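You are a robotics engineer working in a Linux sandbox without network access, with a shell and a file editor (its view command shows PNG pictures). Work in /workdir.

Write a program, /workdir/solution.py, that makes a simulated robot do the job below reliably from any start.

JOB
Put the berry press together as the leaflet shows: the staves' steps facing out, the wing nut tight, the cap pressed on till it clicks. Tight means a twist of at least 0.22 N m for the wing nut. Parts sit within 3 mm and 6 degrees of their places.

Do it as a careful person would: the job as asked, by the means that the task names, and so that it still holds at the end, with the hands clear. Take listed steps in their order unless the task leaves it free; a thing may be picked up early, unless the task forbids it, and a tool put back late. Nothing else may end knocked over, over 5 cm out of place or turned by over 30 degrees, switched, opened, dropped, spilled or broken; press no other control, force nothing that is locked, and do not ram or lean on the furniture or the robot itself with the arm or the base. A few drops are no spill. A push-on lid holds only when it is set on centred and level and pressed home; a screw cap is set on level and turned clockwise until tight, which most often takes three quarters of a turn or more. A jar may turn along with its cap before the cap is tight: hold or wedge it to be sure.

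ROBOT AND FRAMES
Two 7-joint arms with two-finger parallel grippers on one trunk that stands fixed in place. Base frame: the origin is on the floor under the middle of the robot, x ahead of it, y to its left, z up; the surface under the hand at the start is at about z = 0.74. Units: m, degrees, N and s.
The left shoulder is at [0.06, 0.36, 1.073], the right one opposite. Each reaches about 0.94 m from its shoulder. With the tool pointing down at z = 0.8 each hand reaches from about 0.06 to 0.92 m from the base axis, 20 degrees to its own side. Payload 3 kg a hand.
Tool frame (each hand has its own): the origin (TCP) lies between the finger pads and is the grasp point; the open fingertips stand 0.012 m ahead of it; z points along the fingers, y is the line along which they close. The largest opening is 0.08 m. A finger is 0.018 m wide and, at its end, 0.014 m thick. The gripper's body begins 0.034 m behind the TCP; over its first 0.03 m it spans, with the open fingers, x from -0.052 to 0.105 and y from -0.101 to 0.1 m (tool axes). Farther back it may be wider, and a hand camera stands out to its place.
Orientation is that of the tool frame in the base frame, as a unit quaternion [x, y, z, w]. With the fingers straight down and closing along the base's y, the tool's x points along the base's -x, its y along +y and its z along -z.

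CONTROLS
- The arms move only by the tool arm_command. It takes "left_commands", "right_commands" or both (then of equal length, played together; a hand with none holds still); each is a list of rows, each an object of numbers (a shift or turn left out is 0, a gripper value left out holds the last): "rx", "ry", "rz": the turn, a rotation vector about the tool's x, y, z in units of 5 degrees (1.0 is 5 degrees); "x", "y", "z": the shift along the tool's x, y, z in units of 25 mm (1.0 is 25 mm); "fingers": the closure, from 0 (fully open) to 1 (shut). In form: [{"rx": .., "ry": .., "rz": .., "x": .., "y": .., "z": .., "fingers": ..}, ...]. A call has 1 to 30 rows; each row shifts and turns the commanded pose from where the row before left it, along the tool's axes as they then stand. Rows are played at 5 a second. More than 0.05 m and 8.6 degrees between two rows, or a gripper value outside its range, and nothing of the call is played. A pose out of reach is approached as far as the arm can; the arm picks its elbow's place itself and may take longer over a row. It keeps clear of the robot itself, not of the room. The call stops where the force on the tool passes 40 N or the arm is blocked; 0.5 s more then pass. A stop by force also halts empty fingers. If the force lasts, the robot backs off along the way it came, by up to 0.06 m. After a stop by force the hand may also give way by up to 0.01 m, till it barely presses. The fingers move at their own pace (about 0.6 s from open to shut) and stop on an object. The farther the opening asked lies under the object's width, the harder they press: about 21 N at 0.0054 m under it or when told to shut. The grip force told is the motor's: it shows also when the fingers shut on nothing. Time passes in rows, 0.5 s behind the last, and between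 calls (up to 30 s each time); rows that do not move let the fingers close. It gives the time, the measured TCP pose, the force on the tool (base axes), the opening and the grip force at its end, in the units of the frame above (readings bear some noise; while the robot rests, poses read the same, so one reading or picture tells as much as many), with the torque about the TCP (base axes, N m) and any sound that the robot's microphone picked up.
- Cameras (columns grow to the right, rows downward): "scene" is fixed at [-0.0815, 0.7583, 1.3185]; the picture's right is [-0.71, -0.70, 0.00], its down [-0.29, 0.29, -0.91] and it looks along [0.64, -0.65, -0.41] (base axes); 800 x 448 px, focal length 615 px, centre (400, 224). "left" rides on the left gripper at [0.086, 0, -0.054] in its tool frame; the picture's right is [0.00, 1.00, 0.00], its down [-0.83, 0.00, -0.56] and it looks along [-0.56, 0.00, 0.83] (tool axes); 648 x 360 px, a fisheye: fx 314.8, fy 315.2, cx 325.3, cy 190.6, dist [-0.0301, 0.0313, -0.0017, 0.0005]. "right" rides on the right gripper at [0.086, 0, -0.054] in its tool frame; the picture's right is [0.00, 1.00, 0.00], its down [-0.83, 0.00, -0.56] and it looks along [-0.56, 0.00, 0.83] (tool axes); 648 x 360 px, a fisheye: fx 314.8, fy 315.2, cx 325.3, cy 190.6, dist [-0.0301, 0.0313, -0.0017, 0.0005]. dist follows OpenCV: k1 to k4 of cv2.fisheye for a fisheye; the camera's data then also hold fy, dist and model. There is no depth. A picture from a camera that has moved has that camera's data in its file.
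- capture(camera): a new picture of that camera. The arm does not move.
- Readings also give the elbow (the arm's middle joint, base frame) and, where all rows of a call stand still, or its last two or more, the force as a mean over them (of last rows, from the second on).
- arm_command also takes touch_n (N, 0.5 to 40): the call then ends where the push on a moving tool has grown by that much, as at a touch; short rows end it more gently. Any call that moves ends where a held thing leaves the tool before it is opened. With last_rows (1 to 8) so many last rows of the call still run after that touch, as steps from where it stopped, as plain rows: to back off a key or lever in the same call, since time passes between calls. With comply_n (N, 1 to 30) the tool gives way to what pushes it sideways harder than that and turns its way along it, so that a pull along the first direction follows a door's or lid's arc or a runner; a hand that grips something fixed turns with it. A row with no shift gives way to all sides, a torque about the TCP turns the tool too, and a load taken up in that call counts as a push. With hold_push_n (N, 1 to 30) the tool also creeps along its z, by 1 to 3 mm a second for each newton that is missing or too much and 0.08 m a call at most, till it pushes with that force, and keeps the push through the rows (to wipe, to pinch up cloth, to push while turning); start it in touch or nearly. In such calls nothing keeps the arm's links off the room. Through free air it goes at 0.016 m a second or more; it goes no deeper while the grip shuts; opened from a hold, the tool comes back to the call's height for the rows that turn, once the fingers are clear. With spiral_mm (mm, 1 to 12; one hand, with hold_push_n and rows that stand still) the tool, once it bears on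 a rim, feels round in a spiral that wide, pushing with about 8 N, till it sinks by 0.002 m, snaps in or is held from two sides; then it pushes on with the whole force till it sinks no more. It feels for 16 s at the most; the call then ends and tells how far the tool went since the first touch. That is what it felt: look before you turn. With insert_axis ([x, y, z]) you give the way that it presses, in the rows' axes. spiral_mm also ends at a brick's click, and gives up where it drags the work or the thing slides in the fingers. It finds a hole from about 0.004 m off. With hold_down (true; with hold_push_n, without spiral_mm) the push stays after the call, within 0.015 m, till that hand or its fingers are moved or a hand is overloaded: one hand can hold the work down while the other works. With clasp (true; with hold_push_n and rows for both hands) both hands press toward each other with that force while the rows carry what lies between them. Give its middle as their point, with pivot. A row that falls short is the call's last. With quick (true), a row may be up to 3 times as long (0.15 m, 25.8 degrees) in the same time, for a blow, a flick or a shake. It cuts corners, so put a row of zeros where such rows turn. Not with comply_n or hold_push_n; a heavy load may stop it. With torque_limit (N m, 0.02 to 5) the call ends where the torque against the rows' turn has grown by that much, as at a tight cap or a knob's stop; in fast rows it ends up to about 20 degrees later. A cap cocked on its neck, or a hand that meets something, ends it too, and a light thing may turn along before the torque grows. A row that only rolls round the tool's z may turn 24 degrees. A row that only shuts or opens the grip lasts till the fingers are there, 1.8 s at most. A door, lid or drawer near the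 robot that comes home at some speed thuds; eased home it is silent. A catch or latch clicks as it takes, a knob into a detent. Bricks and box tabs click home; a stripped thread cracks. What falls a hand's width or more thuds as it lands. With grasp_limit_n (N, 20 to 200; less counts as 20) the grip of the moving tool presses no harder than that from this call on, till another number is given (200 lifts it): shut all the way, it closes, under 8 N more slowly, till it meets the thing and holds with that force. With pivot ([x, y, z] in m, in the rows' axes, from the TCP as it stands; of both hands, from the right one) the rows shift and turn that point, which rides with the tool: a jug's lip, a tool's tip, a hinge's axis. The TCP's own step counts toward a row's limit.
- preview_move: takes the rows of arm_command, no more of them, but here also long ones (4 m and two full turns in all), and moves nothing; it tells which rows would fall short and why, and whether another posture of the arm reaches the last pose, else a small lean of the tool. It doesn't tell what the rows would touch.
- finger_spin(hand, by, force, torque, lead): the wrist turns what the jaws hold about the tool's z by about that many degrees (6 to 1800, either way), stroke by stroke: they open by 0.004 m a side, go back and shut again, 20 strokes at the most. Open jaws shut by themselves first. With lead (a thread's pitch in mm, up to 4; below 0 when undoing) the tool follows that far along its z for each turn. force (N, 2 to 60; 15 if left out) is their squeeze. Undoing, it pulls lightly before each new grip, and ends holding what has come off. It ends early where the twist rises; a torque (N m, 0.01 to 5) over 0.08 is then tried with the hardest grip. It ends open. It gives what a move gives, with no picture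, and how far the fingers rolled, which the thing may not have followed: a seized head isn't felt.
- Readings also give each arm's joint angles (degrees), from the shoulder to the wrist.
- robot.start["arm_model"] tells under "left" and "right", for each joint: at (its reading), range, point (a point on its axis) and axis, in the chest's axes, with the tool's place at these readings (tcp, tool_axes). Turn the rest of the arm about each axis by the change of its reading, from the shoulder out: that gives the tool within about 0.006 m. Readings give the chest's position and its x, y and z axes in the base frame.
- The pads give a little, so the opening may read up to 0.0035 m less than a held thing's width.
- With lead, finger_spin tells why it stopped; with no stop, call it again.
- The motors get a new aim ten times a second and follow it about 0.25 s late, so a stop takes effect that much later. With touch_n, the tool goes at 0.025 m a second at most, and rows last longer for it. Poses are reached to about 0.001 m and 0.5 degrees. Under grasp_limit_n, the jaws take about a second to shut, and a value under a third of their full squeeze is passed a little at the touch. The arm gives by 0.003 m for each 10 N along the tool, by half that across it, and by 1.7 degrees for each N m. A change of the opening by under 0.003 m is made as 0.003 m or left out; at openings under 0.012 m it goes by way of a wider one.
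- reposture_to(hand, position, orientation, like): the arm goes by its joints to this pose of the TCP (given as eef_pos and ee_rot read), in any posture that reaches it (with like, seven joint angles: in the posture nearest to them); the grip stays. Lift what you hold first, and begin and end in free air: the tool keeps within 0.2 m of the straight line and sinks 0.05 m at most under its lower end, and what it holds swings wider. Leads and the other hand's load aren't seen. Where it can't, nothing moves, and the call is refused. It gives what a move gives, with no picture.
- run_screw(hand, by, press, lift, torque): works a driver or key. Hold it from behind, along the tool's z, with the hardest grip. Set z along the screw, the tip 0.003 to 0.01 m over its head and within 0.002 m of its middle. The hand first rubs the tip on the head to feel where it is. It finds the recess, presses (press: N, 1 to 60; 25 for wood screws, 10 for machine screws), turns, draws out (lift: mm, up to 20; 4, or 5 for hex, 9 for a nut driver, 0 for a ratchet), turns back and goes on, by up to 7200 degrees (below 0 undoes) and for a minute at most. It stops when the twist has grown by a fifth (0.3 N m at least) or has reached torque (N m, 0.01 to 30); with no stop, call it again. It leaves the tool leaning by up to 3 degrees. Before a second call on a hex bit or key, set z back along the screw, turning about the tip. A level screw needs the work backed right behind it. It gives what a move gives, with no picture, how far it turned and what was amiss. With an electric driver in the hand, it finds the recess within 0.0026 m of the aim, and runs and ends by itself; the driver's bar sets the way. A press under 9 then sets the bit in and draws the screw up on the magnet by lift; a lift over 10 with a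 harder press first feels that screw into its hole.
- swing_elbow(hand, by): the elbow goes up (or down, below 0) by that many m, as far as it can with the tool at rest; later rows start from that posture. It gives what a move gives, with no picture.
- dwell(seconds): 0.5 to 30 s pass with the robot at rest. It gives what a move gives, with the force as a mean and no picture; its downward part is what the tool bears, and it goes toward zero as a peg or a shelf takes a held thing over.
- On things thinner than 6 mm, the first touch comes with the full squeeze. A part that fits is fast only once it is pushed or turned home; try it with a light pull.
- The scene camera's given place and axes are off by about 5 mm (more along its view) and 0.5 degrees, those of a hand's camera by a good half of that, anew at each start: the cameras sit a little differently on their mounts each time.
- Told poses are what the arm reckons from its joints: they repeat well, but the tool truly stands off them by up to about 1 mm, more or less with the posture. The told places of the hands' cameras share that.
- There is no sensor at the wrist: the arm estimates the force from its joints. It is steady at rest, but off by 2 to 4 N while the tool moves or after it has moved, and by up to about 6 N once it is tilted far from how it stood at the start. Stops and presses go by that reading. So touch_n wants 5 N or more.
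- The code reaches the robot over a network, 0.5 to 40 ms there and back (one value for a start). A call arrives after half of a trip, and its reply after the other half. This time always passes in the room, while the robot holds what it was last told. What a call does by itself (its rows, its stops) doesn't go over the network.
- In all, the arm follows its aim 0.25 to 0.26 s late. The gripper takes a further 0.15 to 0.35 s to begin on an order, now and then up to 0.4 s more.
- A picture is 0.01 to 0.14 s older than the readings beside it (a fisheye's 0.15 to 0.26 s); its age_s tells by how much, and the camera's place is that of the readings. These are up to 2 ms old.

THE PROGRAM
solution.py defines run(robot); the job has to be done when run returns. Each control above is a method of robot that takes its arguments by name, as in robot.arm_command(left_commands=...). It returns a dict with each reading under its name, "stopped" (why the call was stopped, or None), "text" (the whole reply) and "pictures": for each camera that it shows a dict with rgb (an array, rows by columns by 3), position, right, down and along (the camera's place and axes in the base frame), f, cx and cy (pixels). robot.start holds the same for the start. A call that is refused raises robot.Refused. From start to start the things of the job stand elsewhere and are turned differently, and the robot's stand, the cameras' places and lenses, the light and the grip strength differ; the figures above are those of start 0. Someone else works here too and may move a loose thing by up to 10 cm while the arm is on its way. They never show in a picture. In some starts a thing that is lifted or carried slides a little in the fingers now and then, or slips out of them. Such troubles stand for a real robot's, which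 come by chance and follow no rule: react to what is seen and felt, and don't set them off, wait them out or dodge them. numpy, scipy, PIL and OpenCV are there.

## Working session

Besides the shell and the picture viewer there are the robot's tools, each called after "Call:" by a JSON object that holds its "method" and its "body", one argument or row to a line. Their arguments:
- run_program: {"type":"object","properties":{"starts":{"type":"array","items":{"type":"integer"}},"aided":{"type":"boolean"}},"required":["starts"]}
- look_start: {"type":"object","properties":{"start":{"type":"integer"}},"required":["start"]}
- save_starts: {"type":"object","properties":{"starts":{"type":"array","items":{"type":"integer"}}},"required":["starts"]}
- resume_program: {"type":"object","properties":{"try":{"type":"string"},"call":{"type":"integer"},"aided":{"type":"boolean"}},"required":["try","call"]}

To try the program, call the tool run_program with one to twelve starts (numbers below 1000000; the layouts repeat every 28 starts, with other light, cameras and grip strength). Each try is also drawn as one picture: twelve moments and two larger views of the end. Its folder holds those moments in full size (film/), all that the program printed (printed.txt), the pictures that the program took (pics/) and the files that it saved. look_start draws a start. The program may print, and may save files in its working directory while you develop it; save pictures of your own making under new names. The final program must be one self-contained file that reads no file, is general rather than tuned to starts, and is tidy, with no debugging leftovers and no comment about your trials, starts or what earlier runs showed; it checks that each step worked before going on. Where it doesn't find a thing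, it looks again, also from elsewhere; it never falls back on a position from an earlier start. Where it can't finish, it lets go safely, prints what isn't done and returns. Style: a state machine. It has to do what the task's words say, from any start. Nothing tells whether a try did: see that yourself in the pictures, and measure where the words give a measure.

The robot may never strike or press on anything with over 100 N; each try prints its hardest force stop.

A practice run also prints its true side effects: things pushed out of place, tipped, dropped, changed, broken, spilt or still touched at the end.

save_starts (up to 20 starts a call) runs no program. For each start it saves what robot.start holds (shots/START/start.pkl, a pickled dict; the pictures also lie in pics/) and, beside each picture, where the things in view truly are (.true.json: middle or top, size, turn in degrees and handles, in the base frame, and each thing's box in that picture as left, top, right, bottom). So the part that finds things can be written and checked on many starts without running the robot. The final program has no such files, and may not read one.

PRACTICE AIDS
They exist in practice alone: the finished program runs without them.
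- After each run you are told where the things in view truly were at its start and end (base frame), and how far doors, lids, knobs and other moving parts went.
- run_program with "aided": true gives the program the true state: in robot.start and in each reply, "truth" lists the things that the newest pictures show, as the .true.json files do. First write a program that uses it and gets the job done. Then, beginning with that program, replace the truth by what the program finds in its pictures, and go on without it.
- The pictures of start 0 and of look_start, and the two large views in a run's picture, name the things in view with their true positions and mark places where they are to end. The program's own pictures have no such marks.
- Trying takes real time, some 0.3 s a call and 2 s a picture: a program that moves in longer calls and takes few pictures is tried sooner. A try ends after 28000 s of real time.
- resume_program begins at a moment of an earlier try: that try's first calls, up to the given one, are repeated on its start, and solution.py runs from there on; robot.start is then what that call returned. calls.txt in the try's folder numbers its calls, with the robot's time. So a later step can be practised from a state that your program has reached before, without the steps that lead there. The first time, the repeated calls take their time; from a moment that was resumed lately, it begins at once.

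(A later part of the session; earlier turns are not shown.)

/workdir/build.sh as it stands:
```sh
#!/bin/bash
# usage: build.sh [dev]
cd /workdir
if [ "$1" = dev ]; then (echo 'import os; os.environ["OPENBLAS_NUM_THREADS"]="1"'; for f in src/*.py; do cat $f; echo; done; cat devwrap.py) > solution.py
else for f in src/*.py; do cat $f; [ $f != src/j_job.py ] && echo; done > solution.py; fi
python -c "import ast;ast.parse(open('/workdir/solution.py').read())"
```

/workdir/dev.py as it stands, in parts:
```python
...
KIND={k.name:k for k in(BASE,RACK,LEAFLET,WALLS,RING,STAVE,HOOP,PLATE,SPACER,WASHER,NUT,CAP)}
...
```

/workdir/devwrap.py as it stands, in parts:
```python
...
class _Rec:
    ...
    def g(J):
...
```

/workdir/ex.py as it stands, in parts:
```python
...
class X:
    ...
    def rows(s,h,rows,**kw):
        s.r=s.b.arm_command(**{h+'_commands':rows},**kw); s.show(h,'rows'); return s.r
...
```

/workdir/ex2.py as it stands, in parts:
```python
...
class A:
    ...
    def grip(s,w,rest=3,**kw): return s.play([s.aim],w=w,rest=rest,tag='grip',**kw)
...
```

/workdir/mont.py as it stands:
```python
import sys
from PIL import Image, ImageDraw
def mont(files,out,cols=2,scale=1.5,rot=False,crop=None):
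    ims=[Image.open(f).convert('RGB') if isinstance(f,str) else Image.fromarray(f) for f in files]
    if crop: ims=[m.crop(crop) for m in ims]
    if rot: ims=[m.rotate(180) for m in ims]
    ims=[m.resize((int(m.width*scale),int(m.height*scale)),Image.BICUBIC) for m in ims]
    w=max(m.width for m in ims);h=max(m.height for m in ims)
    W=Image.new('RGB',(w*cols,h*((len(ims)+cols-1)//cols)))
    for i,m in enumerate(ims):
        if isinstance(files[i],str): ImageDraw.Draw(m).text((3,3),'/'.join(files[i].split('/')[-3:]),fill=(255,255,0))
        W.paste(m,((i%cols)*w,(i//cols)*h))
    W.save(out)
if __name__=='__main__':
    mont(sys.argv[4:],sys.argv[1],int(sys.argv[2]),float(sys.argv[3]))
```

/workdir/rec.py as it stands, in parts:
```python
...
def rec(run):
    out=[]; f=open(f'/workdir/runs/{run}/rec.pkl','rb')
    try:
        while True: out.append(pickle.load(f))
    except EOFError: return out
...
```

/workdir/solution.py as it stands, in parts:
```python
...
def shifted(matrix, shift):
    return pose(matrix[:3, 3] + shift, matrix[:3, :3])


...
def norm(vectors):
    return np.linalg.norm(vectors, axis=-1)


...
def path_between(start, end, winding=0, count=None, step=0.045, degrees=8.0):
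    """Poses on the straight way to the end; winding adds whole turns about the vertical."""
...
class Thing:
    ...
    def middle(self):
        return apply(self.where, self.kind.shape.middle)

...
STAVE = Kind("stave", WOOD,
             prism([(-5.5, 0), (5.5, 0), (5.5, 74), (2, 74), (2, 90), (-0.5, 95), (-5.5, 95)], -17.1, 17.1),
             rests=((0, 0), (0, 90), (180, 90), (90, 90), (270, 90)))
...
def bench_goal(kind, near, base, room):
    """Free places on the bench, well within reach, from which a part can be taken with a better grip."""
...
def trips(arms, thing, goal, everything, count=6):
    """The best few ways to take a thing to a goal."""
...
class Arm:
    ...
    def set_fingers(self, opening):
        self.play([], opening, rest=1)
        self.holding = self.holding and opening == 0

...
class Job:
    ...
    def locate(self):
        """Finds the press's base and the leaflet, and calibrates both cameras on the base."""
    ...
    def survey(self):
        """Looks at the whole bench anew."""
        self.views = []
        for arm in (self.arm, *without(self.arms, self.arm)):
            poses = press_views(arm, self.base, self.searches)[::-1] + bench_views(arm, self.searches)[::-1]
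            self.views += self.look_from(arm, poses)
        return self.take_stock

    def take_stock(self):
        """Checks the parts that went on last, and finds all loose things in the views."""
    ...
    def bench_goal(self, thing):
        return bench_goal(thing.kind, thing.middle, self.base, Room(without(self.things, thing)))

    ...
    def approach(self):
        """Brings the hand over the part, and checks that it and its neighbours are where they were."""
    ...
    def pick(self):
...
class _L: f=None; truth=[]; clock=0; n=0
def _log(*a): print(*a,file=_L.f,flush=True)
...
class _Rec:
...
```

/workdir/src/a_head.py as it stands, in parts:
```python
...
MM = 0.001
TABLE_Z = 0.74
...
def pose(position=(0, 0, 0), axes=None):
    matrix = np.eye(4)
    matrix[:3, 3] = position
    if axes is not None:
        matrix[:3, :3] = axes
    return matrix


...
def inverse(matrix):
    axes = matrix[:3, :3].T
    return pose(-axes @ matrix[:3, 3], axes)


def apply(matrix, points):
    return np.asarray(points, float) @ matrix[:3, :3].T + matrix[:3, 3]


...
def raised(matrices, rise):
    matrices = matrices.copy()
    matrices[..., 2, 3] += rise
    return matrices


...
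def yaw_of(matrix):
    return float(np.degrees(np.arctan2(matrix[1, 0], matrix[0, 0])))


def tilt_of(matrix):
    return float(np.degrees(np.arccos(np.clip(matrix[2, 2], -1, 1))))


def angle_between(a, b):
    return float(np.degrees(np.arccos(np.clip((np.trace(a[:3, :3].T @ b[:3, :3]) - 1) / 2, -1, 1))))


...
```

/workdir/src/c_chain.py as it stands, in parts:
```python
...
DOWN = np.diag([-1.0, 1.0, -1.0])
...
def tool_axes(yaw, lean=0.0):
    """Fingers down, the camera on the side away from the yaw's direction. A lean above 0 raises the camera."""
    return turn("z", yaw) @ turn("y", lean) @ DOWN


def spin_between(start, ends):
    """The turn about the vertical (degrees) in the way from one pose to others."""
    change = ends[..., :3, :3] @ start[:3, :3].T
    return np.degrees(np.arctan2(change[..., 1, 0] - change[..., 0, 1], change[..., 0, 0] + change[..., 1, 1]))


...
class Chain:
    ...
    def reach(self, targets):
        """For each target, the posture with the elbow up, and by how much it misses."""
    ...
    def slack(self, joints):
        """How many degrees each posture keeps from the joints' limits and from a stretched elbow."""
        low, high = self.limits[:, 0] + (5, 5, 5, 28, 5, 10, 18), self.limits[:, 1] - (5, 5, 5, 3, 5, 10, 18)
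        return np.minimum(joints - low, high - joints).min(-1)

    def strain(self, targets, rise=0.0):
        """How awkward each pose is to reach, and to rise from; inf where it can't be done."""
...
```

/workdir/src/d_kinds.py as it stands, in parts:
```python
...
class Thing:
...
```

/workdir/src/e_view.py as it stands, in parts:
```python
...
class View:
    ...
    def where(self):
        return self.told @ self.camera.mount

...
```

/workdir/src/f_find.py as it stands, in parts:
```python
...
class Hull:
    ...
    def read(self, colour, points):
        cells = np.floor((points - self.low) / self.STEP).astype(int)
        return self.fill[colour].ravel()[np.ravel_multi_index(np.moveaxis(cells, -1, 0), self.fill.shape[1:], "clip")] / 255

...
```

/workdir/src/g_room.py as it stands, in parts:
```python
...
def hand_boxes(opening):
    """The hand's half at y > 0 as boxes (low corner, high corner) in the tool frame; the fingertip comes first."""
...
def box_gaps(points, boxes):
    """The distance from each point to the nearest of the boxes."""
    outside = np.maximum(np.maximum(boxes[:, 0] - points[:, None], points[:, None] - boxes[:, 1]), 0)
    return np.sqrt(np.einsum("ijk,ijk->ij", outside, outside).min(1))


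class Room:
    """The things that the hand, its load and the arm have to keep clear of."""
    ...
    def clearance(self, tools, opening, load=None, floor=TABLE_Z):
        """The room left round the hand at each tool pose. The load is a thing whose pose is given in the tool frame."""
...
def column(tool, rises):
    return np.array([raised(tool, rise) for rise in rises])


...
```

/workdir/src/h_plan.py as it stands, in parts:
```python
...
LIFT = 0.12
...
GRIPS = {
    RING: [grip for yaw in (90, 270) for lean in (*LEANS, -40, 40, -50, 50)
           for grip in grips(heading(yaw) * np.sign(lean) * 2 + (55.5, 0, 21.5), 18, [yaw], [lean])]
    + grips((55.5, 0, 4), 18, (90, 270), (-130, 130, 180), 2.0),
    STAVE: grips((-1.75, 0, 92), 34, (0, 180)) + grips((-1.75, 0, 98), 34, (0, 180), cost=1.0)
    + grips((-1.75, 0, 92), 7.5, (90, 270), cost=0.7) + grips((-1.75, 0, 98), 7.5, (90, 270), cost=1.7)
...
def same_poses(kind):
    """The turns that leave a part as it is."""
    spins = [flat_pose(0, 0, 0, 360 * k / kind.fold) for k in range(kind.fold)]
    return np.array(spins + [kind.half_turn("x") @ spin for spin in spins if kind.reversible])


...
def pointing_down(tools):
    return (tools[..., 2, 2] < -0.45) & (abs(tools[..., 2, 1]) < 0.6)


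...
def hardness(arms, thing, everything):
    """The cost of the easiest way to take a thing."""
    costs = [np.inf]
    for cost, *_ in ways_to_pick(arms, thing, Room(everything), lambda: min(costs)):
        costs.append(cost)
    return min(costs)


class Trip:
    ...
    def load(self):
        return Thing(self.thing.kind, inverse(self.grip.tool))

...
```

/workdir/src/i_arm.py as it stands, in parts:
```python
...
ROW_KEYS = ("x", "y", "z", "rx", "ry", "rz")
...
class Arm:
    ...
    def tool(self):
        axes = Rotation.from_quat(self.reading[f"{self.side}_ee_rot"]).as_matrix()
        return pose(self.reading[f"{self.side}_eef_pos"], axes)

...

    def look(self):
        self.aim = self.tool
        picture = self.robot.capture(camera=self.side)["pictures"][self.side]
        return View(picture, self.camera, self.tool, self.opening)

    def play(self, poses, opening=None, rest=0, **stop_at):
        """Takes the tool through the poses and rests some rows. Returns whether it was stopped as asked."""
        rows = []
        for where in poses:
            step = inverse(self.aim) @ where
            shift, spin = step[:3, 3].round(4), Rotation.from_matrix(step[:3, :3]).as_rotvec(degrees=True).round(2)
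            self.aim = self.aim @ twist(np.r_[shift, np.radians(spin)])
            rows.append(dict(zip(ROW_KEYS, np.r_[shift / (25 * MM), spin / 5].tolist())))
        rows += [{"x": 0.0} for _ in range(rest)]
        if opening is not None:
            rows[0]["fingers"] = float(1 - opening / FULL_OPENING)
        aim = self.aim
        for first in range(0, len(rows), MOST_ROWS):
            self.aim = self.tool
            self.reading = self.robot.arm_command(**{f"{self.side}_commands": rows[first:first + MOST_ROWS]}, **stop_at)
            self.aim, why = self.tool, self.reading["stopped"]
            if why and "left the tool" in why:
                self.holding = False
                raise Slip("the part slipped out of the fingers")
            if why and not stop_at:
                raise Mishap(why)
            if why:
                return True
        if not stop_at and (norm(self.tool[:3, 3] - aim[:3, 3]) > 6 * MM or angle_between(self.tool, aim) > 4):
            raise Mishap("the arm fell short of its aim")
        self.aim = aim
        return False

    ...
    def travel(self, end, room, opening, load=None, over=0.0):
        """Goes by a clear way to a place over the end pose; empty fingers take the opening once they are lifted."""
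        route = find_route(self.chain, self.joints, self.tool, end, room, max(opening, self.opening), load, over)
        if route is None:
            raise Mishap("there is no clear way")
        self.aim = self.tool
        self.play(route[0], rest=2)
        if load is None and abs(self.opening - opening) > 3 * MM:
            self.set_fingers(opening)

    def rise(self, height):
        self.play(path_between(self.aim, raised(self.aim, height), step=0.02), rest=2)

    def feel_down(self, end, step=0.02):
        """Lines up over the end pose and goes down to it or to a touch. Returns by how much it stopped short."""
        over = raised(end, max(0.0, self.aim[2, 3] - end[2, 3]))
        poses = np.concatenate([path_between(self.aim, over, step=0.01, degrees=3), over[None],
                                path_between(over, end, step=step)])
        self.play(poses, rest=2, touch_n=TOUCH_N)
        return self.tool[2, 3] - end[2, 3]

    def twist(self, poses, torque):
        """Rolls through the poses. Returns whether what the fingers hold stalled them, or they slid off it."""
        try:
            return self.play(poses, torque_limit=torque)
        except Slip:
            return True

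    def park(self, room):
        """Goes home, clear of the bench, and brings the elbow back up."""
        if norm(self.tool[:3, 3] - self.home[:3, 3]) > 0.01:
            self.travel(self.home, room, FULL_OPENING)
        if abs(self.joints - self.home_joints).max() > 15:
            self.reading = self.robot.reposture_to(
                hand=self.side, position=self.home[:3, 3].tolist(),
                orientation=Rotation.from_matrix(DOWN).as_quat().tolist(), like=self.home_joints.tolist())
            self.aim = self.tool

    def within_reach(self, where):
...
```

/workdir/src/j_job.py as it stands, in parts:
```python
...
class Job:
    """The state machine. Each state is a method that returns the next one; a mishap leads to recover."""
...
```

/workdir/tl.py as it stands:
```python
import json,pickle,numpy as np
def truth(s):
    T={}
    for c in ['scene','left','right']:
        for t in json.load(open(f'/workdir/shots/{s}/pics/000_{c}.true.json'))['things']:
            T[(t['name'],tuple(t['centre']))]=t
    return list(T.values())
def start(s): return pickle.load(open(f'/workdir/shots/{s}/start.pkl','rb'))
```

View /workdir/pics/a.png

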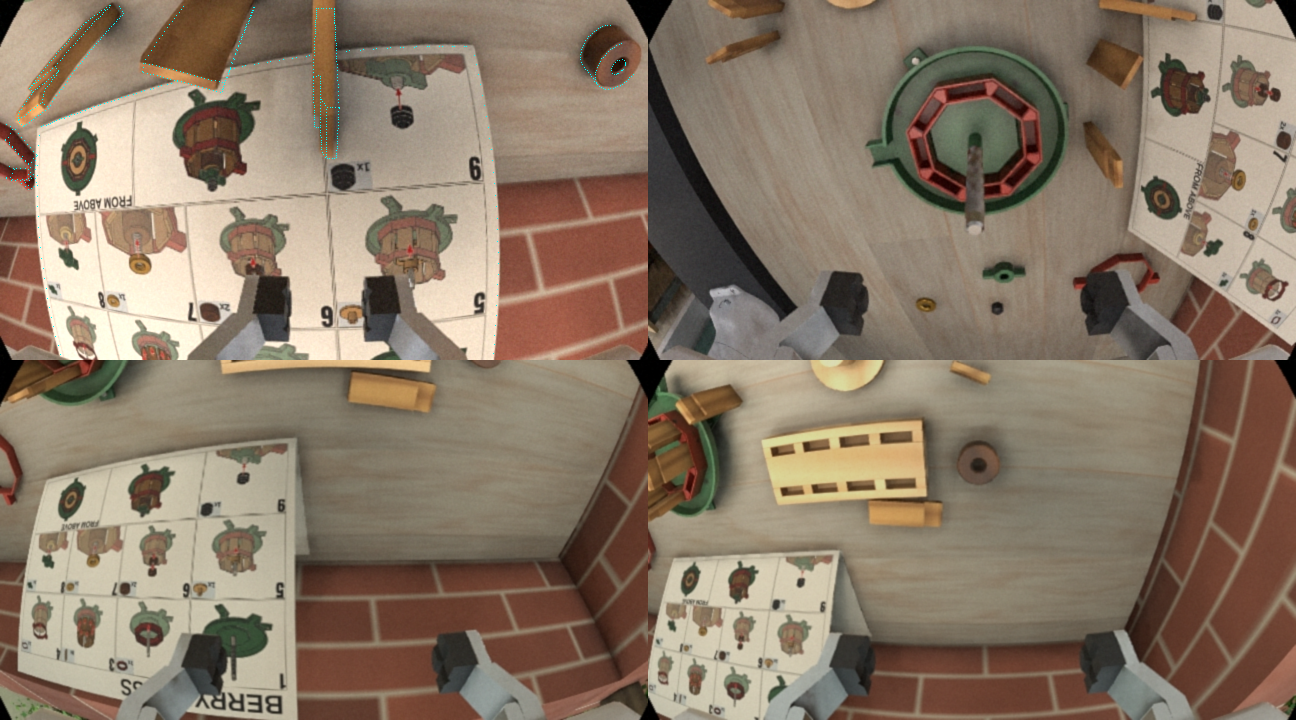

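```bash
cd /workdir && python rec.py 024_start32 388 390; python rec.py 024_start32 93 95; python - <<'E'
import rec,numpy as np
R=rec.rec('024_start32')
print(R[94][1]['left_commands'][3:8])
print(R[389][2]['text'][:600])
R=rec.rec('024_start38')
print(R[142][2]['text'][:900]); print(R[142][1]['left_commands'][:10])
E
cat > w9.py <<'E'
exec(open('t9.py').read().split("if __name__")[0])
J=Job(robot)
for s in (36,40,42):
    m,W=pickle.load(open(f'/workdir/world{s}.pkl','rb')); K=[Thing(KIND[n],w) for n,w in W]
    for t in K[3:]:
        if t.kind in GRIPS and hardness(J.arms,t,[t,*K[:3]])==np.inf:
            print(s,t.kind.name,t.middle*1000,tilt_of(t.where),t.where[:3,2])
            room=Room([t,*K[:3]]); twins=t.where@same_poses(t.kind)
            wanted = twins @ np.array([grip.tool for grip in GRIPS[t.kind]])[:, None]
            tips = abs(wanted[..., 2, :3]) @ (9 * MM, 40 * MM, 12 * MM)
            lifts = np.maximum(0, TABLE_Z + 1.7 * MM + tips - wanted[..., 2, 3])
            picks, possible = raised(wanted, lifts), pointing_down(wanted) & (lifts < 12 * MM)
            for arm in J.arms:
                out=[]
                for gi,k in np.argwhere(possible):
                    T=picks[gi,k]; g=GRIPS[t.kind][gi]; j,miss=arm.chain.reach(np.array([T,raised(T,LIFT)])); sl=arm.chain.slack(j)
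                    if miss[0]<MM and sl[0]>-2:
                        out.append((room.clearance(T[None],g.opening)[0]*1000,room.clearance(column(T,np.arange(.015,.16,.02)),g.opening).min()*1000,sl[0],sl[1],miss[1]*1000,180-tilt_of(T),spin_between(pose(axes=DOWN),T),g.width*1000,g.tool[2,3]*1000))
                out.sort(reverse=True); print(arm.side,len(out)); print(np.array(out[:8]).round(1))
E
python w9.py
```

```text
388 capture []
389 r 924.9 24 {}  [674.2   1.2 905.1] yaw161 lean0.4 op 0.08 F [-0.9, -0.7, -0.5] Tz -0.22 [   3   45   36   84  -29   59 -115]  
390 r 930.7 26 {}  [ 359.5 -419.8 1119.5] yaw-0 lean0.2 op 0.08 F [0.8, 0.0, -1.9] Tz -0.17 [-35 -49  18 151  14  76 -26]  
93 l 206.6 1 {} 1.0 [793.   59.1 832.3] yaw-158 lean0.1 op 0.0334 F [0.9, -1.9, 1.4] Tz 0.22 [   5   71   36   48  -37   69 -124]  
94 {'refused': 'row 6 steps farther than a row can; nothing moved', 'pictures': {}}
95 l 212.2 24 {}  [479.8 501.2 952.5] yaw-30 lean0.3 op 0.0334 F [0.2, -0.9, 0.6] Tz 0.12 [-50  -8  32 146   6  40 -53]  
[{'x': 0.0, 'y': 0.0, 'z': -1.2, 'rx': 0.0, 'ry': 0.0, 'rz': 0.0}, {'x': 0.0, 'y': 0.0, 'z': 0.0, 'rx': 0.0, 'ry': 0.0, 'rz': 0.0}, {'x': -0.46399999999999997, 'y': 0.09599999999999999, 'z': -2.0919999999999996, 'rx': 0.0, 'ry': -0.002, 'rz': -0.31}, {'x': -0.46799999999999997, 'y': 0.076, 'z': -1.5479999999999998, 'rx': 0.002, 'ry': -0.0, 'rz': -0.31}, {'x': -0.472, 'y': 0.06799999999999999, 'z': -1.024, 'rx': 0.0, 'ry': -0.002, 'rz': -0.31}]
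clock: 924.9
left_eef_pos: [0.36, 0.4201, 1.1202]
left_ee_rot: [0.002, 1.0, 0.001, 0.0]
left_wrist_force: [0.1, -0.9, -0.5]
left_torque: [0.11, 0.2, 0.15]
left_opening: 0.08
left_grasp_force: 0.0
left_joint angles: [-9.1, -46.9, -1.8, 152.2, -1.4, 74.7, -10.1]
left_elbow: [-0.1128, 0.335, 1.3491]
right_eef_pos: [0.6742, 0.0012, 0.9051]
right_ee_rot: [0.986, -0.166, -0.001, 0.003]
right_wrist_force: [-0.9, -0.7, -0.5]
right_torque: [0.07, 0.08, -0.22]
right_opening: 0.08
right_grasp_force: 0.3
right_joint angles: [3.1, 45.6, 36.0, 84.6, -29.2, 59.6, -115.0]
right_elbow: [0.3298, -0.297, 1.246]

clock: 311.9
left_eef_pos: [0.805, 0.2836, 0.9582]
left_ee_rot: [-0.087, 0.996, 0.001, -0.002]
left_wrist_force: [-0.7, 0.0, -1.5]
left_torque: [-0.02, 0.06, 0.05]
left_opening: 0.0
left_grasp_force: 19.5
left_joint angles: [17.2, 44.7, -16.9, 70.1, 12.7, 67.2, 9.9]
left_elbow: [0.333, 0.3009, 1.2421]
right_eef_pos: [0.3622, -0.4213, 1.1205]
right_ee_rot: [-0.003, 1.0, 0.0, 0.003]
right_wrist_force: [0.1, -0.5, 0.9]
right_torque: [0.17, 0.09, 0.02]
right_opening: 0.08
right_grasp_force: 0.0
right_joint angles: [-22.4, -47.2, 8.9, 152.0, 6.8, 74.7, -18.6]
right_elbow: [-0.098, -0.2811, 1.3479]
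left joints allow a turn about the tool's z of: [230.0, -120.0]
chest position: [-0.0001, 0.0001, 1.0729]
chest axes: [[1.0, 0.0, 0.0], [0.0, 1.0, 0.0], [0.0, 0.0, 1.0]]
stopped in row 5 (left hand): the held thing left the tool; the commanded pose is now the measured one
[{'x': -0.0, 'y': 0.004, 'z': -1.2, 'rx': 0.0, 'ry': 0.0, 'rz': 0.0}, {'x': -0.0, 'y': 0.0, 'z': -1.2, 'rx': 0.0, 'ry': 0.0, 'rz': 0.0}, {'x': -0.0, 'y': 0.004, 'z': -1.2, 'rx': 0.0, 'ry': 0.0, 'rz': 0.0}, {'x': -0.0, 'y': 0.0, 'z': -1.2, 'rx': 0.0, 'ry': 0.0, 'rz': 0.0}, {'x': -0.0, 'y': 0.0, 'z': 0.0, 'rx': 0.0, 'ry': 0.0, 'rz': 0.0}, {'x': 0.21999999999999997, 'y': -0.24799999999999997, 'z': -0.9239999999999999, 'rx': 0.0, 'ry': -0.002, 'rz': 0.762}, {'x': 0.19999999999999998, 'y': -0.25999999999999995, 'z': -0.84, 'rx': 0.002, 'ry': -0.0, 'rz': 0.762}, {'x': 0.184, 'y': -0.27599999999999997, 'z': -0.7599999999999999, 'rx': 0.0, 'ry': -0.002, 'rz': 0.764}, {'x': 0.164, 'y': -0.288, 'z': -0.6679999999999999, 'rx': 0.0, 'ry': -0.002, 'rz': 0.762}, {'x': 0.144, 'y': -0.3, 'z': -0.588, 'rx': 0.002, 'ry': -0.0, 'rz': 0.762}]
36 washer [819.7  -91.17 744.  ] 0.0 [0. 0. 1.]
left 4
[[  0.    0.    6.1  27.9   0.   45.  158.4  38.    5. ]
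 [-19.5  -4.5   6.1  27.9   0.   45.  -21.6  38.    5. ]
 [-19.5  -4.5   6.1  28.2   0.   45.  -36.6  38.    5. ]
 [-19.5  -4.5  -0.   23.9   0.1  45.  -51.6  38.    5. ]]
right 69
[[   0.    13.1   14.4   22.4    0.    12.   143.4   38.     5. ]
 [   0.    13.1   25.1   24.6    0.    12.  -171.6   38.     5. ]
 [   0.    13.    23.5   30.3    0.    12.   173.4   38.     5. ]
 [   0.    13.    20.    27.2    0.    12.   158.4   38.     5. ]
 [   0.    12.7   20.    27.2    0.    12.   -21.6   38.     5. ]
 [   0.    11.2   23.5   30.3    0.    12.    -6.6   38.     5. ]
 [   0.     9.4   14.4   22.4    0.    12.   -36.6   38.     5. ]
 [   0.     8.    25.4   32.     0.    12.     8.4   38.     5. ]]
40 stave [825.6  115.94 745.5 ] 89.99999999999999 [0.55 0.83 0.  ]
left 17
[[   0.     0.    15.4   24.4    0.    30.  -123.6   34.    15. ]
 [   0.     0.    14.9   22.8    0.    20.  -123.6   34.    15. ]
 [   0.     0.    13.7   24.6    0.    40.  -123.6   34.    15. ]
 [   0.     0.    11.7   18.     0.    10.    56.4   34.    15. ]
 [   0.     0.    11.7   19.5    0.    10.  -123.6   34.    15. ]
 [   0.     0.     9.6   23.6    0.    50.  -123.6   34.    15. ]
 [   0.     0.     8.2   10.6    0.    20.    56.4   34.    15. ]
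 [   0.     0.    -0.1    3.1    0.    30.    56.4   34.    15. ]]
right 3
[[   0.     0.     1.7   -1.3    0.2   50.  -123.6   34.    15. ]
 [  -9.2    0.     8.6   25.9    0.    40.    56.4   34.    15. ]
 [ -29.7  -14.7   10.7   28.2    0.2   50.    56.4   34.    15. ]]
42 stave [793.95  38.52 787.5 ] 0.0 [0. 0. 1.]
left 62
[[   8.9   10.4    3.2   -8.1    2.9   12.  -115.1   34.    98. ]
 [   8.9   10.1    6.2   -3.8    0.    12.  -115.1   34.    98. ]
 [   8.9   10.7    6.9   -5.7    0.     0.  -115.1   34.    98. ]
 [   8.9    8.9    5.8   -1.2    0.    12.  -115.1   34.    92. ]
 [   8.9    8.9    2.7   -8.1    1.5   12.  -115.1   34.    92. ]
 [   8.9    8.9    6.5   -1.8    0.     0.  -115.1   34.    92. ]
 [   8.9    8.9    5.9    0.7    0.     0.  -115.1   34.    84. ]
 [   8.9    8.9    3.    -4.1    0.    10.  -115.1   34.    84. ]]
right 54
[[  0.    0.1  23.4  33.    0.   60.  154.9  11.   62. ]
 [  0.    0.   34.4  41.4   0.   45.   64.9  34.   98. ]
 [  0.    0.   33.7  41.3   0.   45.   64.9  34.   92. ]
 [  0.    0.   33.7  37.2   0.   35.   64.9  34.   98. ]
 [  0.    0.   33.1  37.2   0.   35.   64.9  34.   92. ]
 [  0.    0.   32.6  42.    0.1  50.   64.9  34.   84. ]
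 [  0.    0.   32.5  39.6   0.   40.   64.9  34.   84. ]
 [  0.    0.   32.4  42.9   0.1  60.   64.9  34.   84. ]]
```

```bash
cd /workdir && cat > w10.py <<'E'
exec(open('t9.py').read().split("if __name__")[0])
J=Job(robot)
def who(T,opening,things):
    out=[]
    for t in things:
        L=apply(inverse(T)@t.where,t.kind.cloud); L[:,1]=abs(L[:,1]); B=hand_boxes(opening)
        g=[box_gaps(L,B[k:k+1]).min()-t.kind.berth for k in range(len(B))]
        if min(g)<.01: out.append((t.kind.name,int(np.argmin(g)),round(min(g)*1000,1)))
    return out
if __name__=='__main__':
    m,W=pickle.load(open(f'/workdir/world36.pkl','rb')); K=[Thing(KIND[n],w) for n,w in W]
    for t in K[:4]: print(t.kind.name,t.where[:3,3]*1000,yaw_of(t.where),t.kind.berth)
    for yaw in (0,30,90,180):
      for lean in (0,12,-12):
        T=pose((.8197,-.0912,.755),tool_axes(yaw,lean)); print(yaw,lean,who(T,.056,K),J.arms[1].chain.strain(T[None],LIFT))
E
python w10.py; python rec.py 024_start32 366 389 | grep -v capture | cut -c1-170
```

```text
base [680.32 -51.17 740.  ] -0.08095251764711243 0.0
leaflet [878.43 -31.14 740.  ] -0.02707625408128855 0.001821179513320982
walls [680.32 -51.17 740.  ] -0.08095251764711243 0.02395098035941054
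rack [735.92 220.29 740.  ] 0.1537701604302197 0.0
0 0 [('washer', 0, np.float64(9.0))] [inf]
0 12 [('washer', 0, np.float64(9.0))] [inf]
0 -12 [('base', 7, np.float64(0.0)), ('washer', 0, np.float64(9.0))] [0.61]
30 0 [('base', 3, np.float64(0.2)), ('washer', 0, np.float64(9.0))] [inf]
30 12 [('base', 0, np.float64(0.0)), ('leaflet', 10, np.float64(-0.5)), ('washer', 0, np.float64(9.0))] [inf]
30 -12 [('base', 3, np.float64(0.0)), ('washer', 0, np.float64(9.0))] [0.52]
90 0 [('base', 2, np.float64(0.0)), ('leaflet', 3, np.float64(-1.8)), ('washer', 0, np.float64(9.0))] [inf]
90 12 [('base', 2, np.float64(0.0)), ('leaflet', 3, np.float64(-1.8)), ('washer', 0, np.float64(9.0))] [inf]
90 -12 [('base', 2, np.float64(0.0)), ('leaflet', 3, np.float64(-1.8)), ('washer', 0, np.float64(9.0))] [2.51]
180 0 [('leaflet', 7, np.float64(-1.8)), ('washer', 0, np.float64(9.0))] [inf]
180 12 [('base', 5, np.float64(0.0)), ('washer', 0, np.float64(9.0))] [0.8]
180 -12 [('leaflet', 7, np.float64(-1.8)), ('washer', 0, np.float64(9.0))] [inf]
366 r 842.1 25 {}  [679.2   0.1 908.7] yaw166 lean0.3 op 0.08 F [-1.2, 0.0, 0.2] Tz -0.07 [   1   46   38   83  -31   60 -119]  
367 r 843.7 1 {} 1.0 [679.2   0.4 908.7] yaw166 lean0.3 op 0.0681 F [-1.3, -0.1, -0.3] Tz -0.12 [   1   46   38   83  -31   60 -118]  
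368 r 849.1 24 {'torque_limit': 0.45}  [681.   -0.1 907.7] yaw-15 lean0.2 op 0.0681 F [3.4, -0.6, -0.9] Tz -0.13 [23 40  8 84 -6 55 48]  
369 r 850.6 1 {} 0.0 [681.   -0.1 907.7] yaw-15 lean0.2 op 0.08 F [-2.3, -2.3, -0.7] Tz -0.14 [23 40  8 84 -6 55 48]  
371 r 856.2 25 {}  [678.4   0.4 907.8] yaw165 lean0.0 op 0.08 F [-1.9, -0.7, -1.2] Tz -0.14 [   2   46   37   83  -30   60 -118]  
372 r 857.9 1 {} 1.0 [678.4   0.5 907.8] yaw164 lean0.3 op 0.068 F [-1.8, -1.3, -1.5] Tz -0.18 [   2   46   37   83  -30   60 -118]  
373 r 864.8 30 {'torque_limit': 0.45}  [681.    1.7 907.1] yaw64 lean0.2 op 0.068 F [12.2, 6.0, -1.0] Tz -0.18 [ 13  42  21  83 -16  57 -25]  
374 r 869.9 23 {'torque_limit': 0.45}  [681.6  -0.2 906.8] yaw-15 lean0.1 op 0.068 F [5.8, 0.5, -0.9] Tz -0.11 [24 40  7 84 -5 55 48]  
375 r 871.3 1 {} 0.0 [681.6  -0.2 906.9] yaw-15 lean0.1 op 0.08 F [-4.0, -0.9, -0.9] Tz -0.12 [24 40  7 84 -5 55 48]  
377 r 876.9 25 {}  [677.4   0.3 906.1] yaw165 lean0.4 op 0.08 F [-0.8, -2.6, -1.8] Tz -0.24 [   2   46   36   83  -30   60 -119]  
378 r 878.5 1 {} 1.0 [677.2   0.9 906.1] yaw165 lean0.3 op 0.068 F [-0.2, -2.7, -1.7] Tz -0.29 [   2   46   36   83  -29   60 -119]  
379 r 889.1 30 {'torque_limit': 0.45}  [681.2   2.7 905.6] yaw65 lean0.2 op 0.068 F [15.8, 7.8, 0.3] Tz -0.14 [ 14  42  21  83 -16  57 -25]  
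380 r 894.2 23 {'torque_limit': 0.45}  [681.6  -0.1 904.9] yaw-15 lean0.1 op 0.0681 F [10.2, 3.8, 0.2] Tz -0.2 [24 40  6 84 -5 55 47]  
381 r 895.7 1 {} 0.0 [681.6  -0.1 905. ] yaw-15 lean0.1 op 0.08 F [-3.7, 1.1, 0.1] Tz -0.18 [24 40  6 84 -5 55 47]  
383 r 901.4 25 {}  [675.4   0.6 905.2] yaw164 lean0.4 op 0.08 F [-1.9, -0.9, -1.6] Tz -0.19 [   2   45   36   84  -29   60 -118]  
384 r 903.0 1 {} 1.0 [675.4   1.5 905.2] yaw164 lean0.3 op 0.068 F [0.3, -1.1, -1.5] Tz -0.22 [   2   45   36   84  -29   59 -118]  
385 r 912.8 30 {'torque_limit': 0.45}  [680.8   1.8 904.4] yaw65 lean0.1 op 0.0684 F [19.2, 8.5, 0.3] Tz -0.08 [ 15  41  18  84 -15  56 -26]  
386 r 917.9 23 {'torque_limit': 0.45}  [681.2  -0.2 904.2] yaw-15 lean0.1 op 0.0684 F [15.1, 4.1, -0.1] Tz -0.3 [24 40  6 84 -5 55 47]  
387 r 919.4 1 {} 0.0 [681.2  -0.2 904.3] yaw-15 lean0.0 op 0.08 F [-2.5, -0.4, -0.2] Tz -0.31 [24 40  6 84 -5 55 47]  
389 r 924.9 24 {}  [674.2   1.2 905.1] yaw161 lean0.4 op 0.08 F [-0.9, -0.7, -0.5] Tz -0.22 [   3   45   36   84  -29   59 -115]  
```

```bash
cd /workdir && grep -c SLIDE runs/024*/log.txt; grep -h "SLIDE" runs/024*/log.txt | cut -c1-200 | head; cat > t15.py <<'E'
exec(open('dev.py').read())
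import rec
R=rec.rec(sys.argv[1])
T=lambda r,h: pose(r[h+'_eef_pos'],Rotation.from_quat(r[h+'_ee_rot']).as_matrix())
aim={h:T(R[0][2],h) for h in('left','right')}; cnt={'left':0,'right':0}
for n,(name,kw,r) in enumerate(R):
    if name in('capture','start') or 'refused' in r: continue
    h=kw.get('hand') or ('left' if 'left_commands' in kw else 'right')
    for row in kw.get(h+'_commands',[]):
        aim[h]=aim[h]@twist(np.r_[[row.get(k,0)*.025 for k in 'xyz'],np.radians([row.get(k,0)*5 for k in('rx','ry','rz')])])
    cnt[h]+=1
    e=(T(r,h)[:3,3]-aim[h][:3,3])*1000
    if r['stopped'] or name!='arm_command': aim[h]=T(r,h); cnt[h]=0; print(n,h[0],'reset',name)
    elif n%int(sys.argv[2])==0 or int(sys.argv[3])<n<int(sys.argv[4]): print(n,h[0],cnt[h],e.round(1),round(angle_between(aim[h],T(r,h)),1),end=' | ')
E
python t15.py 024_start32 6 340 390
```

```text
runs/024_start32/log.txt:0
runs/024_start38/log.txt:0
runs/024_start50/log.txt:0
6 l 3 [ 0.3 -0.1  0.3] 0.2 | 12 l 6 [ 0.5 -0.   0.1] 0.3 | 13 l reset reposture_to
18 r 4 [-0.1 -0.   0. ] 0.3 | 24 r 7 [-0.2 -0.3 -0.1] 0.3 | 30 r 10 [-0.6  0.5 -0.6] 0.2 | 42 l reset reposture_to
48 r 16 [-0.6 -0.2 -0.4] 0.3 | 54 r 19 [-0.2  0.3  0.1] 0.2 | 60 r 23 [-0.7  0.5 -0.3] 0.3 | 66 r 27 [-0.1  0.3 -0.4] 0.3 | 72 r 31 [-0.3  0.2  0.1] 0.4 | 74 r reset reposture_to
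78 l 3 [-2.4 -1.5 -3.2] 0.7 | 84 l 7 [-4.  -0.9 -3.6] 0.4 | 90 l 11 [-3.5 -1.1 -3.9] 0.4 | 102 l 19 [-2.9 -1.3 -3.5] 0.6 | 122 l reset reposture_to
142 r reset reposture_to
144 l 2 [-1.5 -1.8  2.1] 0.4 | 156 l 10 [-1.1 -1.9  2.5] 0.7 | 162 l 14 [-0.8 -1.8  1.3] 0.5 | 174 l 21 [-0.5 -2.5  2.4] 0.2 | 186 l 29 [ 0.2 -0.3 -0.3] 0.3 | 189 l reset reposture_to
204 l 10 [-0.3 -0.2 -0.1] 0.6 | 210 r 4 [-2.2  0.9  2.2] 0.7 | 222 l 12 [ 0.1 -0.8 -0. ] 0.3 | 234 l 20 [-1.6 -1.5  0.7] 0.4 | 252 r 21 [-0.3 -0.3 -0.8] 0.6 | 258 l 26 [-0.6 -2.1  0.2] 0.4 | 264 l 30 [-1.3 -2.   0.4] 0.5 | 270 l 34 [-0.9 -2.2  0.3] 0.3 | 276 l 38 [-2.  -1.9  0.8] 0.2 | 294 l 49 [-2.  -2.2  0.4] 0.4 | 298 l reset reposture_to
300 r 24 [-1.7  1.3  0.7] 0.4 | 306 r 28 [-1.9  1.6  1.6] 0.5 | 318 r 36 [-1.8  1.3  1. ] 0.4 | 324 r 39 [-1.3  1.8  1.1] 0.6 | 330 r 43 [-1.6  1.9  1.1] 0.5 | 336 r 48 [-1.8  1.6  1.4] 0.6 | 341 r 52 [-2.   1.8  1.7] 0.3 | 342 r 53 [-2.   2.   1.8] 0.3 | 343 r 54 [-1.3  1.5  3.9] 0.8 | 344 r 55 [-1.3  1.9  1.4] 0.5 | 346 r 56 [-1.6  1.6  1.4] 0.1 | 347 r 57 [-1.6  1.7  1.6] 0.1 | 348 r 58 [-1.1  2.   1.9] 0.5 | 349 r 59 [-1.1  1.9  1.8] 0.5 | 351 r 60 [-2.1  1.6  0.9] 0.5 | 352 r 61 [-2.2  2.   1. ] 0.5 | 353 r 62 [-0.5  1.8  1.2] 0.6 | 354 r 63 [-1.5  1.8  1.5] 0.3 | 356 r 64 [-1.8  1.6  1.8] 0.4 | 357 r 65 [-1.8  1.8  1.8] 0.4 | 358 r 66 [-1.2  1.6  1.7] 0.3 | 359 r 67 [-1.2  1.7  1.7] 0.3 | 361 r 68 [-1.4  1.8  1.1] 0.6 | 362 r 69 [-1.1  1.7  1.1] 0.4 | 363 r 70 [-0.8  1.7  1.1] 0.3 | 364 r 71 [-0.7  1.7  1.2] 0.4 | 366 r 72 [-1.6  1.7  1.4] 0.5 | 367 r 73 [-1.6  2.   1.4] 0.5 | 368 r 74 [0.2 1.5 1.4] 0.6 | 369 r 75 [0.2 1.5 1.4] 0.6 | 371 r 76 [-1.5  1.8  1.8] 0.7 | 372 r 77 [-1.5  1.9  1.8] 0.5 | 373 r 78 [1.1 3.1 1.7] 0.4 | 374 r 79 [1.7 1.2 1.8] 0.6 | 375 r 80 [1.7 1.2 1.9] 0.6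 | 377 r 81 [-1.1  1.3  1.5] 0.3 | 378 r 82 [-1.3  1.9  1.5] 0.4 | 379 r 83 [2.7 3.7 1.6] 0.7 | 380 r 84 [3.1 0.9 1.3] 0.6 | 381 r 85 [3.1 0.9 1.4] 0.6 | 383 r 86 [-1.6  1.3  1.2] 0.3 | 384 r 87 [-1.6  2.2  1.2] 0.5 | 385 r 88 [3.8 2.5 1. ] 0.6 | 386 r 89 [4.2 0.6 1.2] 0.6 | 387 r 90 [4.2 0.6 1.3] 0.6 | 389 r 91 [-1.7  1.6  1.9] 0.3 | 390 r 92 [-0.4 -0.3 -0.1] 0.4 | 391 r reset reposture_to
396 r 3 [-0.5  0.4 -1.3] 0.2 | 402 r 6 [-0.2  0.1 -1.4] 0.4 | 408 r 9 [-0.8  0.3 -0.4] 0.2 | 411 r reset reposture_to
414 l 2 [-2.4 -2.   0.8] 0.5 | 420 l 5 [-1.5 -1.   0.2] 0.4 | 426 l 8 [ 0.5 -1.7 -0.2] 0.4 | 432 l 11 [-2.4 -2.4  0.8] 0.3 | 441 l reset arm_command
444 l 2 [0.5 0.  0.4] 0.5 | 446 l reset arm_command
450 l reset reposture_to
456 r 5 [ 0.1 -0.1  0.1] 0.3 | 462 r 8 [ 0.2 -0.2 -0. ] 0.2 | 468 r 13 [ 0.1 -0.3  0.2] 0.2 | 469 r reset arm_command
```

```bash
cd /workdir && python - <<'E'
import re
def sub(f,a,b):
    s=open(f).read(); assert s.count(a)==1,(f,a,s.count(a)); open(f,'w').write(s.replace(a,b))
f='src/i_arm.py'
sub(f,'''    def look(self):
        self.aim = self.tool
''','''    def look(self):
''')
sub(f,'''        for where in poses:
            step = inverse(self.aim) @ where
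            shift, spin = step[:3, 3].round(4), Rotation.from_matrix(step[:3, :3]).as_rotvec(degrees=True).round(2)
            self.aim = self.aim @ twist(np.r_[shift, np.radians(spin)])
            rows.append(dict(zip(ROW_KEYS, np.r_[shift / (25 * MM), spin / 5].tolist())))
''','''        for where in poses:
            for part_way in path_between(self.aim, where, step=0.049, degrees=8.4):
                step = inverse(self.aim) @ part_way
                shift, spin = step[:3, 3].round(4), Rotation.from_matrix(step[:3, :3]).as_rotvec(degrees=True).round(2)
                self.aim = self.aim @ twist(np.r_[shift, np.radians(spin)])
                rows.append(dict(zip(ROW_KEYS, np.r_[shift / (25 * MM), spin / 5].tolist())))
''')
sub(f,'''        self.aim = self.tool
        self.play(route[0], rest=2)
''','''        self.play(route[0], rest=2)
        if norm(self.tool[:3, 3] - self.aim[:3, 3]) > MM:
            self.aim = self.tool
''')
sub(f,'''like=self.home_joints.tolist())
            self.aim = self.tool
''','''like=self.home_joints.tolist())
            self.aim = self.home
''')
E
./build.sh dev; cat > ex3.py <<'E'

def run(robot):
    _L.f=open('log.txt','w'); _L.cases=open('cases.pkl','wb'); R=_Rec(robot)
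    J=Job(R); _L.job=J; _L.state='x'; a=J.arms[0]
    tr=lambda: (a.look(),[(x['centre'],x['yaw'],x['tilt']) for x in _L.truth if x['name']=='oak stave' and x['tilt']>45])[1]
    room=Room([]); p=np.array([.81,.392,.751])
    for lean,shift,force in ((0,(0,.05,0),8),(-24,(0.0,.05,0),8),(-24,(-.05,.03,0),14)):
        T=pose(p+(0,0,.012*np.cos(np.radians(lean))+.009*abs(np.sin(np.radians(lean)))),tool_axes(0,lean))
        a.travel(T,room,0.0,over=.06); t0=tr()
        s=a.feel_down(raised(T,-.006)); print('short',s,a.reading['left_wrist_force'],a.reading['stopped'])
        a.play(path_between(a.aim,shifted(a.aim,shift),step=.005),hold_push_n=force); print(a.reading['left_wrist_force'],a.reading['stopped'],(a.tool[:3,3]-T[:3,3])*1000,a.reading['text'].split('chest axes')[1][50:])
        a.aim=a.tool; a.rise(.05); t1=tr(); print(t0,t1); p[:2]=t1[0][0][:2]
E
cat ex3.py >> solution.py; sed -n 178,183p runs/024_start38/calls.txt | cut -c1-150; python rec.py 024_start38 176 184 | cut -c1-150
```

```text
178 369.6 s capture
179 372.0 s arm_command
180 372.0 s capture
181 389.6 s arm_command
182 392.9 s arm_command
183 394.0 s arm_command
176 capture []
177 r 369.6 9 {}  [ 720.2 -480.7 1040. ] yaw0 lean0.3 op 0.08 F [-0.1, 0.1, 0.1] Tz -0.03 [ -4  23  -7  91   3  65 -12]  
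178 capture []
179 r 372.0 9 {}  [ 499.9 -440.1 1040.5] yaw0 lean9.9 op 0.08 F [-2.3, -0.9, 0.4] Tz -0.06 [ -2  -9  -7 132  -3  67  -7]  
180 capture []
181 r 389.6 8 {}  [ 361.2 -419.1 1120.9] yaw-0 lean0.4 op 0.08 F [-2.0, 1.0, 0.8] Tz -0.09 [ -3 -46  -5 151  -4  75  -6]  
182 l 392.9 12 {}  [635.6 477.5 913. ] yaw-23 lean0.1 op 0.0796 F [-1.2, -0.9, -0.8] Tz -0.17 [  4  19 -16 118   8  43 -40]  
183 l 394.0 1 {} 0.35 [635.6 477.5 913. ] yaw-23 lean0.0 op 0.0524 F [-1.1, -1.0, -0.8] Tz -0.17 [  4  19 -16 118   8  43 -40]  
184 capture []
```

```bash
cd /workdir && grep -n "^choose\|take_stock" runs/024_start38/log.txt | cut -c1-110 | tail -18 | head -8
```

```text
38:choose #119 t257.3 stave [806.9 124.  787.5] left w34 l0 z98 c3.5 cpu0.9
45:choose #137 t298.9 stave [806.  284.9 787.5] left w34 l0 z98 c3.4 cpu1.9
57:  take_stock #180 t372.0 rack:0.61 pres:0.81 top :0.71 stav:0.69 stav:0.79 stav:0.79([809.  392.5 745.5] ti
58:choose #180 t372.0 stave [636.2 476.9 787.5] left w34 l0 z98 c3.3 cpu2.5
65:choose #196 t420.2 stave [622.9 166.3 787.5] left w34 l0 z98 c3.3 cpu2.2
72:choose #210 t453.7 spacer STAGE [742.2 485.9 752. ] left w48 l0 z25 c0.3 cpu3.3
85:  take_stock #261 t543.7 rack:0.62 pres:0.80 top :0.74 stav:0.75([809.2 392.6 745.5] tilt90) spac:0.73 spac
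86:choose #261 t543.7 FAILED Mishap no stave can be taken
```

Call:
{"method": "resume_program", "body": {
  "try": "runs/024_start38",
  "call": 261,
  "aided": true
}}

```text
start 38: the program crashed; ended at 571 s after 12 calls; force stops 1, the hardest at 40 N; side effects: none; picture: runs/025_start38/film.png
truly, at the start (base frame, m): socket ring middle [0.439, -0.005, 0.752], turned -116.0 degrees; oak stave middle [0.623, 0.165, 0.787], turned 123.0 degrees; oak stave middle [0.807, 0.283, 0.787], turned 10.0 degrees; oak stave middle [0.637, 0.477, 0.787], turned -23.0 degrees; oak stave middle [0.559, 0.087, 0.787], turned -106.0 degrees; oak stave middle [0.889, 0.392, 0.787], turned 164.0 degrees; oak stave middle [0.808, 0.122, 0.787], turned -132.0 degrees; oak stave middle [0.762, -0.054, 0.787], turned -13.0 degrees; oak stave middle [0.831, 0.002, 0.787], turned -115.0 degrees; top hoop middle [0.828, -0.255, 0.749], turned -11.0 degrees; pressing plate middle [0.603, 0.341, 0.766], turned -5.0 degrees; spacer block middle [0.412, 0.288, 0.752], turned -72.0 degrees; spacer block middle [0.743, 0.485, 0.752], turned 33.0 degrees; thrust washer middle [0.571, -0.3, 0.744], turned -121.0 degrees; wing nut middle [0.489, -0.266, 0.75], turned -76.0 degrees; spindle cap middle [0.425, -0.376, 0.749], turned -54.0 degrees
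truly, at the end (base frame, m): socket ring middle [0.68, 0.05, 0.787], turned -90.0 degrees; oak stave middle [0.719, 0.089, 0.827], turned 45.0 degrees; oak stave middle [0.813, 0.484, 0.745], turned 85.0 degrees; oak stave middle [0.64, 0.011, 0.827], turned -135.0 degrees; oak stave middle [0.735, 0.051, 0.827], turned 0.0 degrees; oak stave middle [0.64, 0.09, 0.827], turned 135.0 degrees; oak stave middle [0.719, 0.011, 0.827], turned -45.0 degrees; oak stave middle [0.68, 0.106, 0.827], turned 90.0 degrees; oak stave middle [0.68, -0.005, 0.827], turned -90.0 degrees; top hoop middle [0.828, -0.255, 0.749], turned -11.0 degrees; pressing plate middle [0.603, 0.341, 0.766], turned -5.0 degrees; spacer block middle [0.412, 0.288, 0.752], turned -72.0 degrees; thrust washer middle [0.571, -0.3, 0.744], turned -121.0 degrees; wing nut middle [0.489, -0.266, 0.75], turned -76.0 degrees; spindle cap middle [0.425, -0.376, 0.749], turned -54.0 degrees; stave holder middle [0.735, 0.32, 0.752], turned -90.0 degrees
short 0.005700000000000038 [1.2, -1.2, 1.3] stopped in row 9 (left hand): the force on the tool changed by as much as was asked; the commanded pose now lies on the row's line, as far along as the tool got
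[0.6, -2.6, 7.3] None [ 1.7 50.  -0.2] 2, -0.0001, 1.0]]
[([0.81, 0.392, 0.745], 87.0, 90)] [([0.81, 0.439, 0.745], 84.0, 90)]
short 0.006376824720606633 [-2.0, -0.1, -0.5] stopped in row 9 (left hand): the force on the tool passed its limit at 40 N (the readings are from after the stop); the commanded pose is now the measured one
[-0.3, -2.8, 7.4] None [ 3.5 49.2 -0.3] 2, -0.0002, 1.0]]
stops so far: 1, the hardest at 40 N
Traceback (most recent call last):
  File "solution.py", line 1866, in run
    a.aim=a.tool; a.rise(.05); t1=tr(); print(t0,t1); p[:2]=t1[0][0][:2]
                  ~~~~~~^^^^^
  File "solution.py", line 1248, in rise
    self.play(path_between(self.aim, raised(self.aim, height), step=0.02), rest=2)
    ~~~~~~~~~^^^^^^^^^^^^^^^^^^^^^^^^^^^^^^^^^^^^^^^^^^^^^^^^^^^^^^^^^^^^^^^^^^^^^
  File "solution.py", line 1228, in play
    raise Mishap("the arm fell short of its aim")
<run_path>.Mishap: the arm fell short of its aim
```

```bash
cd /workdir && python rec.py 025_start38 1 12 | cut -c1-200
```

```text
1 l 547.5 16 {}  [809.7 391.5 870.2] yaw-0 lean0.2 op 0.08 F [0.0, -0.8, 0.1] Tz -0.14 [-3 49  1 72 -1 57 -1]  
2 l 548.8 1 {} 1.0 [809.6 391.6 870.2] yaw-0 lean0.1 op 0.0 F [0.0, -0.9, 0.0] Tz -0.13 [-3 49  1 72 -1 57 -1]  
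3 capture []
4 l 554.6 10 {'touch_n': 8}  [810.5 391.7 762.7] yaw-0 lean0.1 op 0.0 F [1.2, -1.2, 1.3] Tz -0.14 [-3 61  1 68 -1 50 -1] stopped in row 9 (left hand): the force on the tool changed by as much 
5 l 557.1 10 {}  [811.7 442.  762.8] yaw-0 lean0.0 op 0.0 F [0.6, -2.6, 7.3] Tz -0.09 [-7 62  1 66 -1 50 -5]  
6 l 558.6 5 {}  [810.5 441.7 808.2] yaw-0 lean0.1 op 0.0 F [1.2, -0.4, -0.5] Tz -0.13 [-7 56  1 69 -1 53 -5]  
7 capture []
8 l 561.2 10 {}  [808.3 439.1 868.7] yaw-0 lean24.3 op 0.0 F [-1.2, 0.7, -1.3] Tz -0.16 [-9 41  3 96  1 17 -8]  
9 capture []
10 l 566.7 10 {'touch_n': 8}  [809.4 437.9 766. ] yaw-0 lean23.7 op 0.01 F [-2.0, -0.1, -0.5] Tz -0.16 [-9 54  3 91  0 11 -8] stopped in row 9 (left hand): the force on the tool passed its limit a 
11 l 569.2 10 {}  [813.5 488.2 765.3] yaw-0 lean24.0 op 0.0 F [-0.3, -2.8, 7.4] Tz -0.27 [-14  56   5  87   0  12 -13]  
12 l 570.7 5 {}  [812.1 488.7 808.8] yaw-0 lean23.5 op 0.0 F [-1.3, 0.1, -0.4] Tz -0.16 [-15  50   6  91   0  15 -12]  
```

```bash
cd /workdir && ./build.sh dev; cat > ex4.py <<'E'

def run(robot):
    _L.f=open('log.txt','w'); _L.cases=open('cases.pkl','wb'); R=_Rec(robot)
    J=Job(R); _L.job=J; J.locate(); J.take_stock(); rng=np.random.default_rng(int(J.loose[3].middle[0]*1e5))
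    for t in sorted(J.hardness,key=lambda t:(t.kind is not STAVE,-t.middle[0])):
        try:
            J.trip=next(filter(J.is_passable,trips(J.arms,t,J.bench_goal(t),J.things,2)),None)
            if not J.trip: continue
            J.doubts=[o.middle for o in J.loose if o is not t]
            if J.approach().__name__!='pick': continue
            J.pick(); a=J.arm; a.rise(rng.uniform(.04,.09)); a.holding=False
            d=np.r_[rng.normal(0,.012,2),.015]; T=a.aim; w=np.radians(rng.normal(0,2 if t.kind is STAVE else 4,3))
            a.play([shifted(T@twist(np.r_[0,0,0,w*k]),d*min(k,2)) for k in (1,2,3)]); a.play([raised(shifted(a.aim,d*(1,1,0)),.01)],J.trip.grip.opening,rest=2,touch_n=30)
            a.aim=a.tool
        except Mishap as m:
            _log('skip',m)
            if 5*MM<J.arm.opening<.07: J.arm.set_fingers(J.arm.opening+.008)
    J.survey()
E
cat ex4.py >> solution.py
```

```text
(no output)
```

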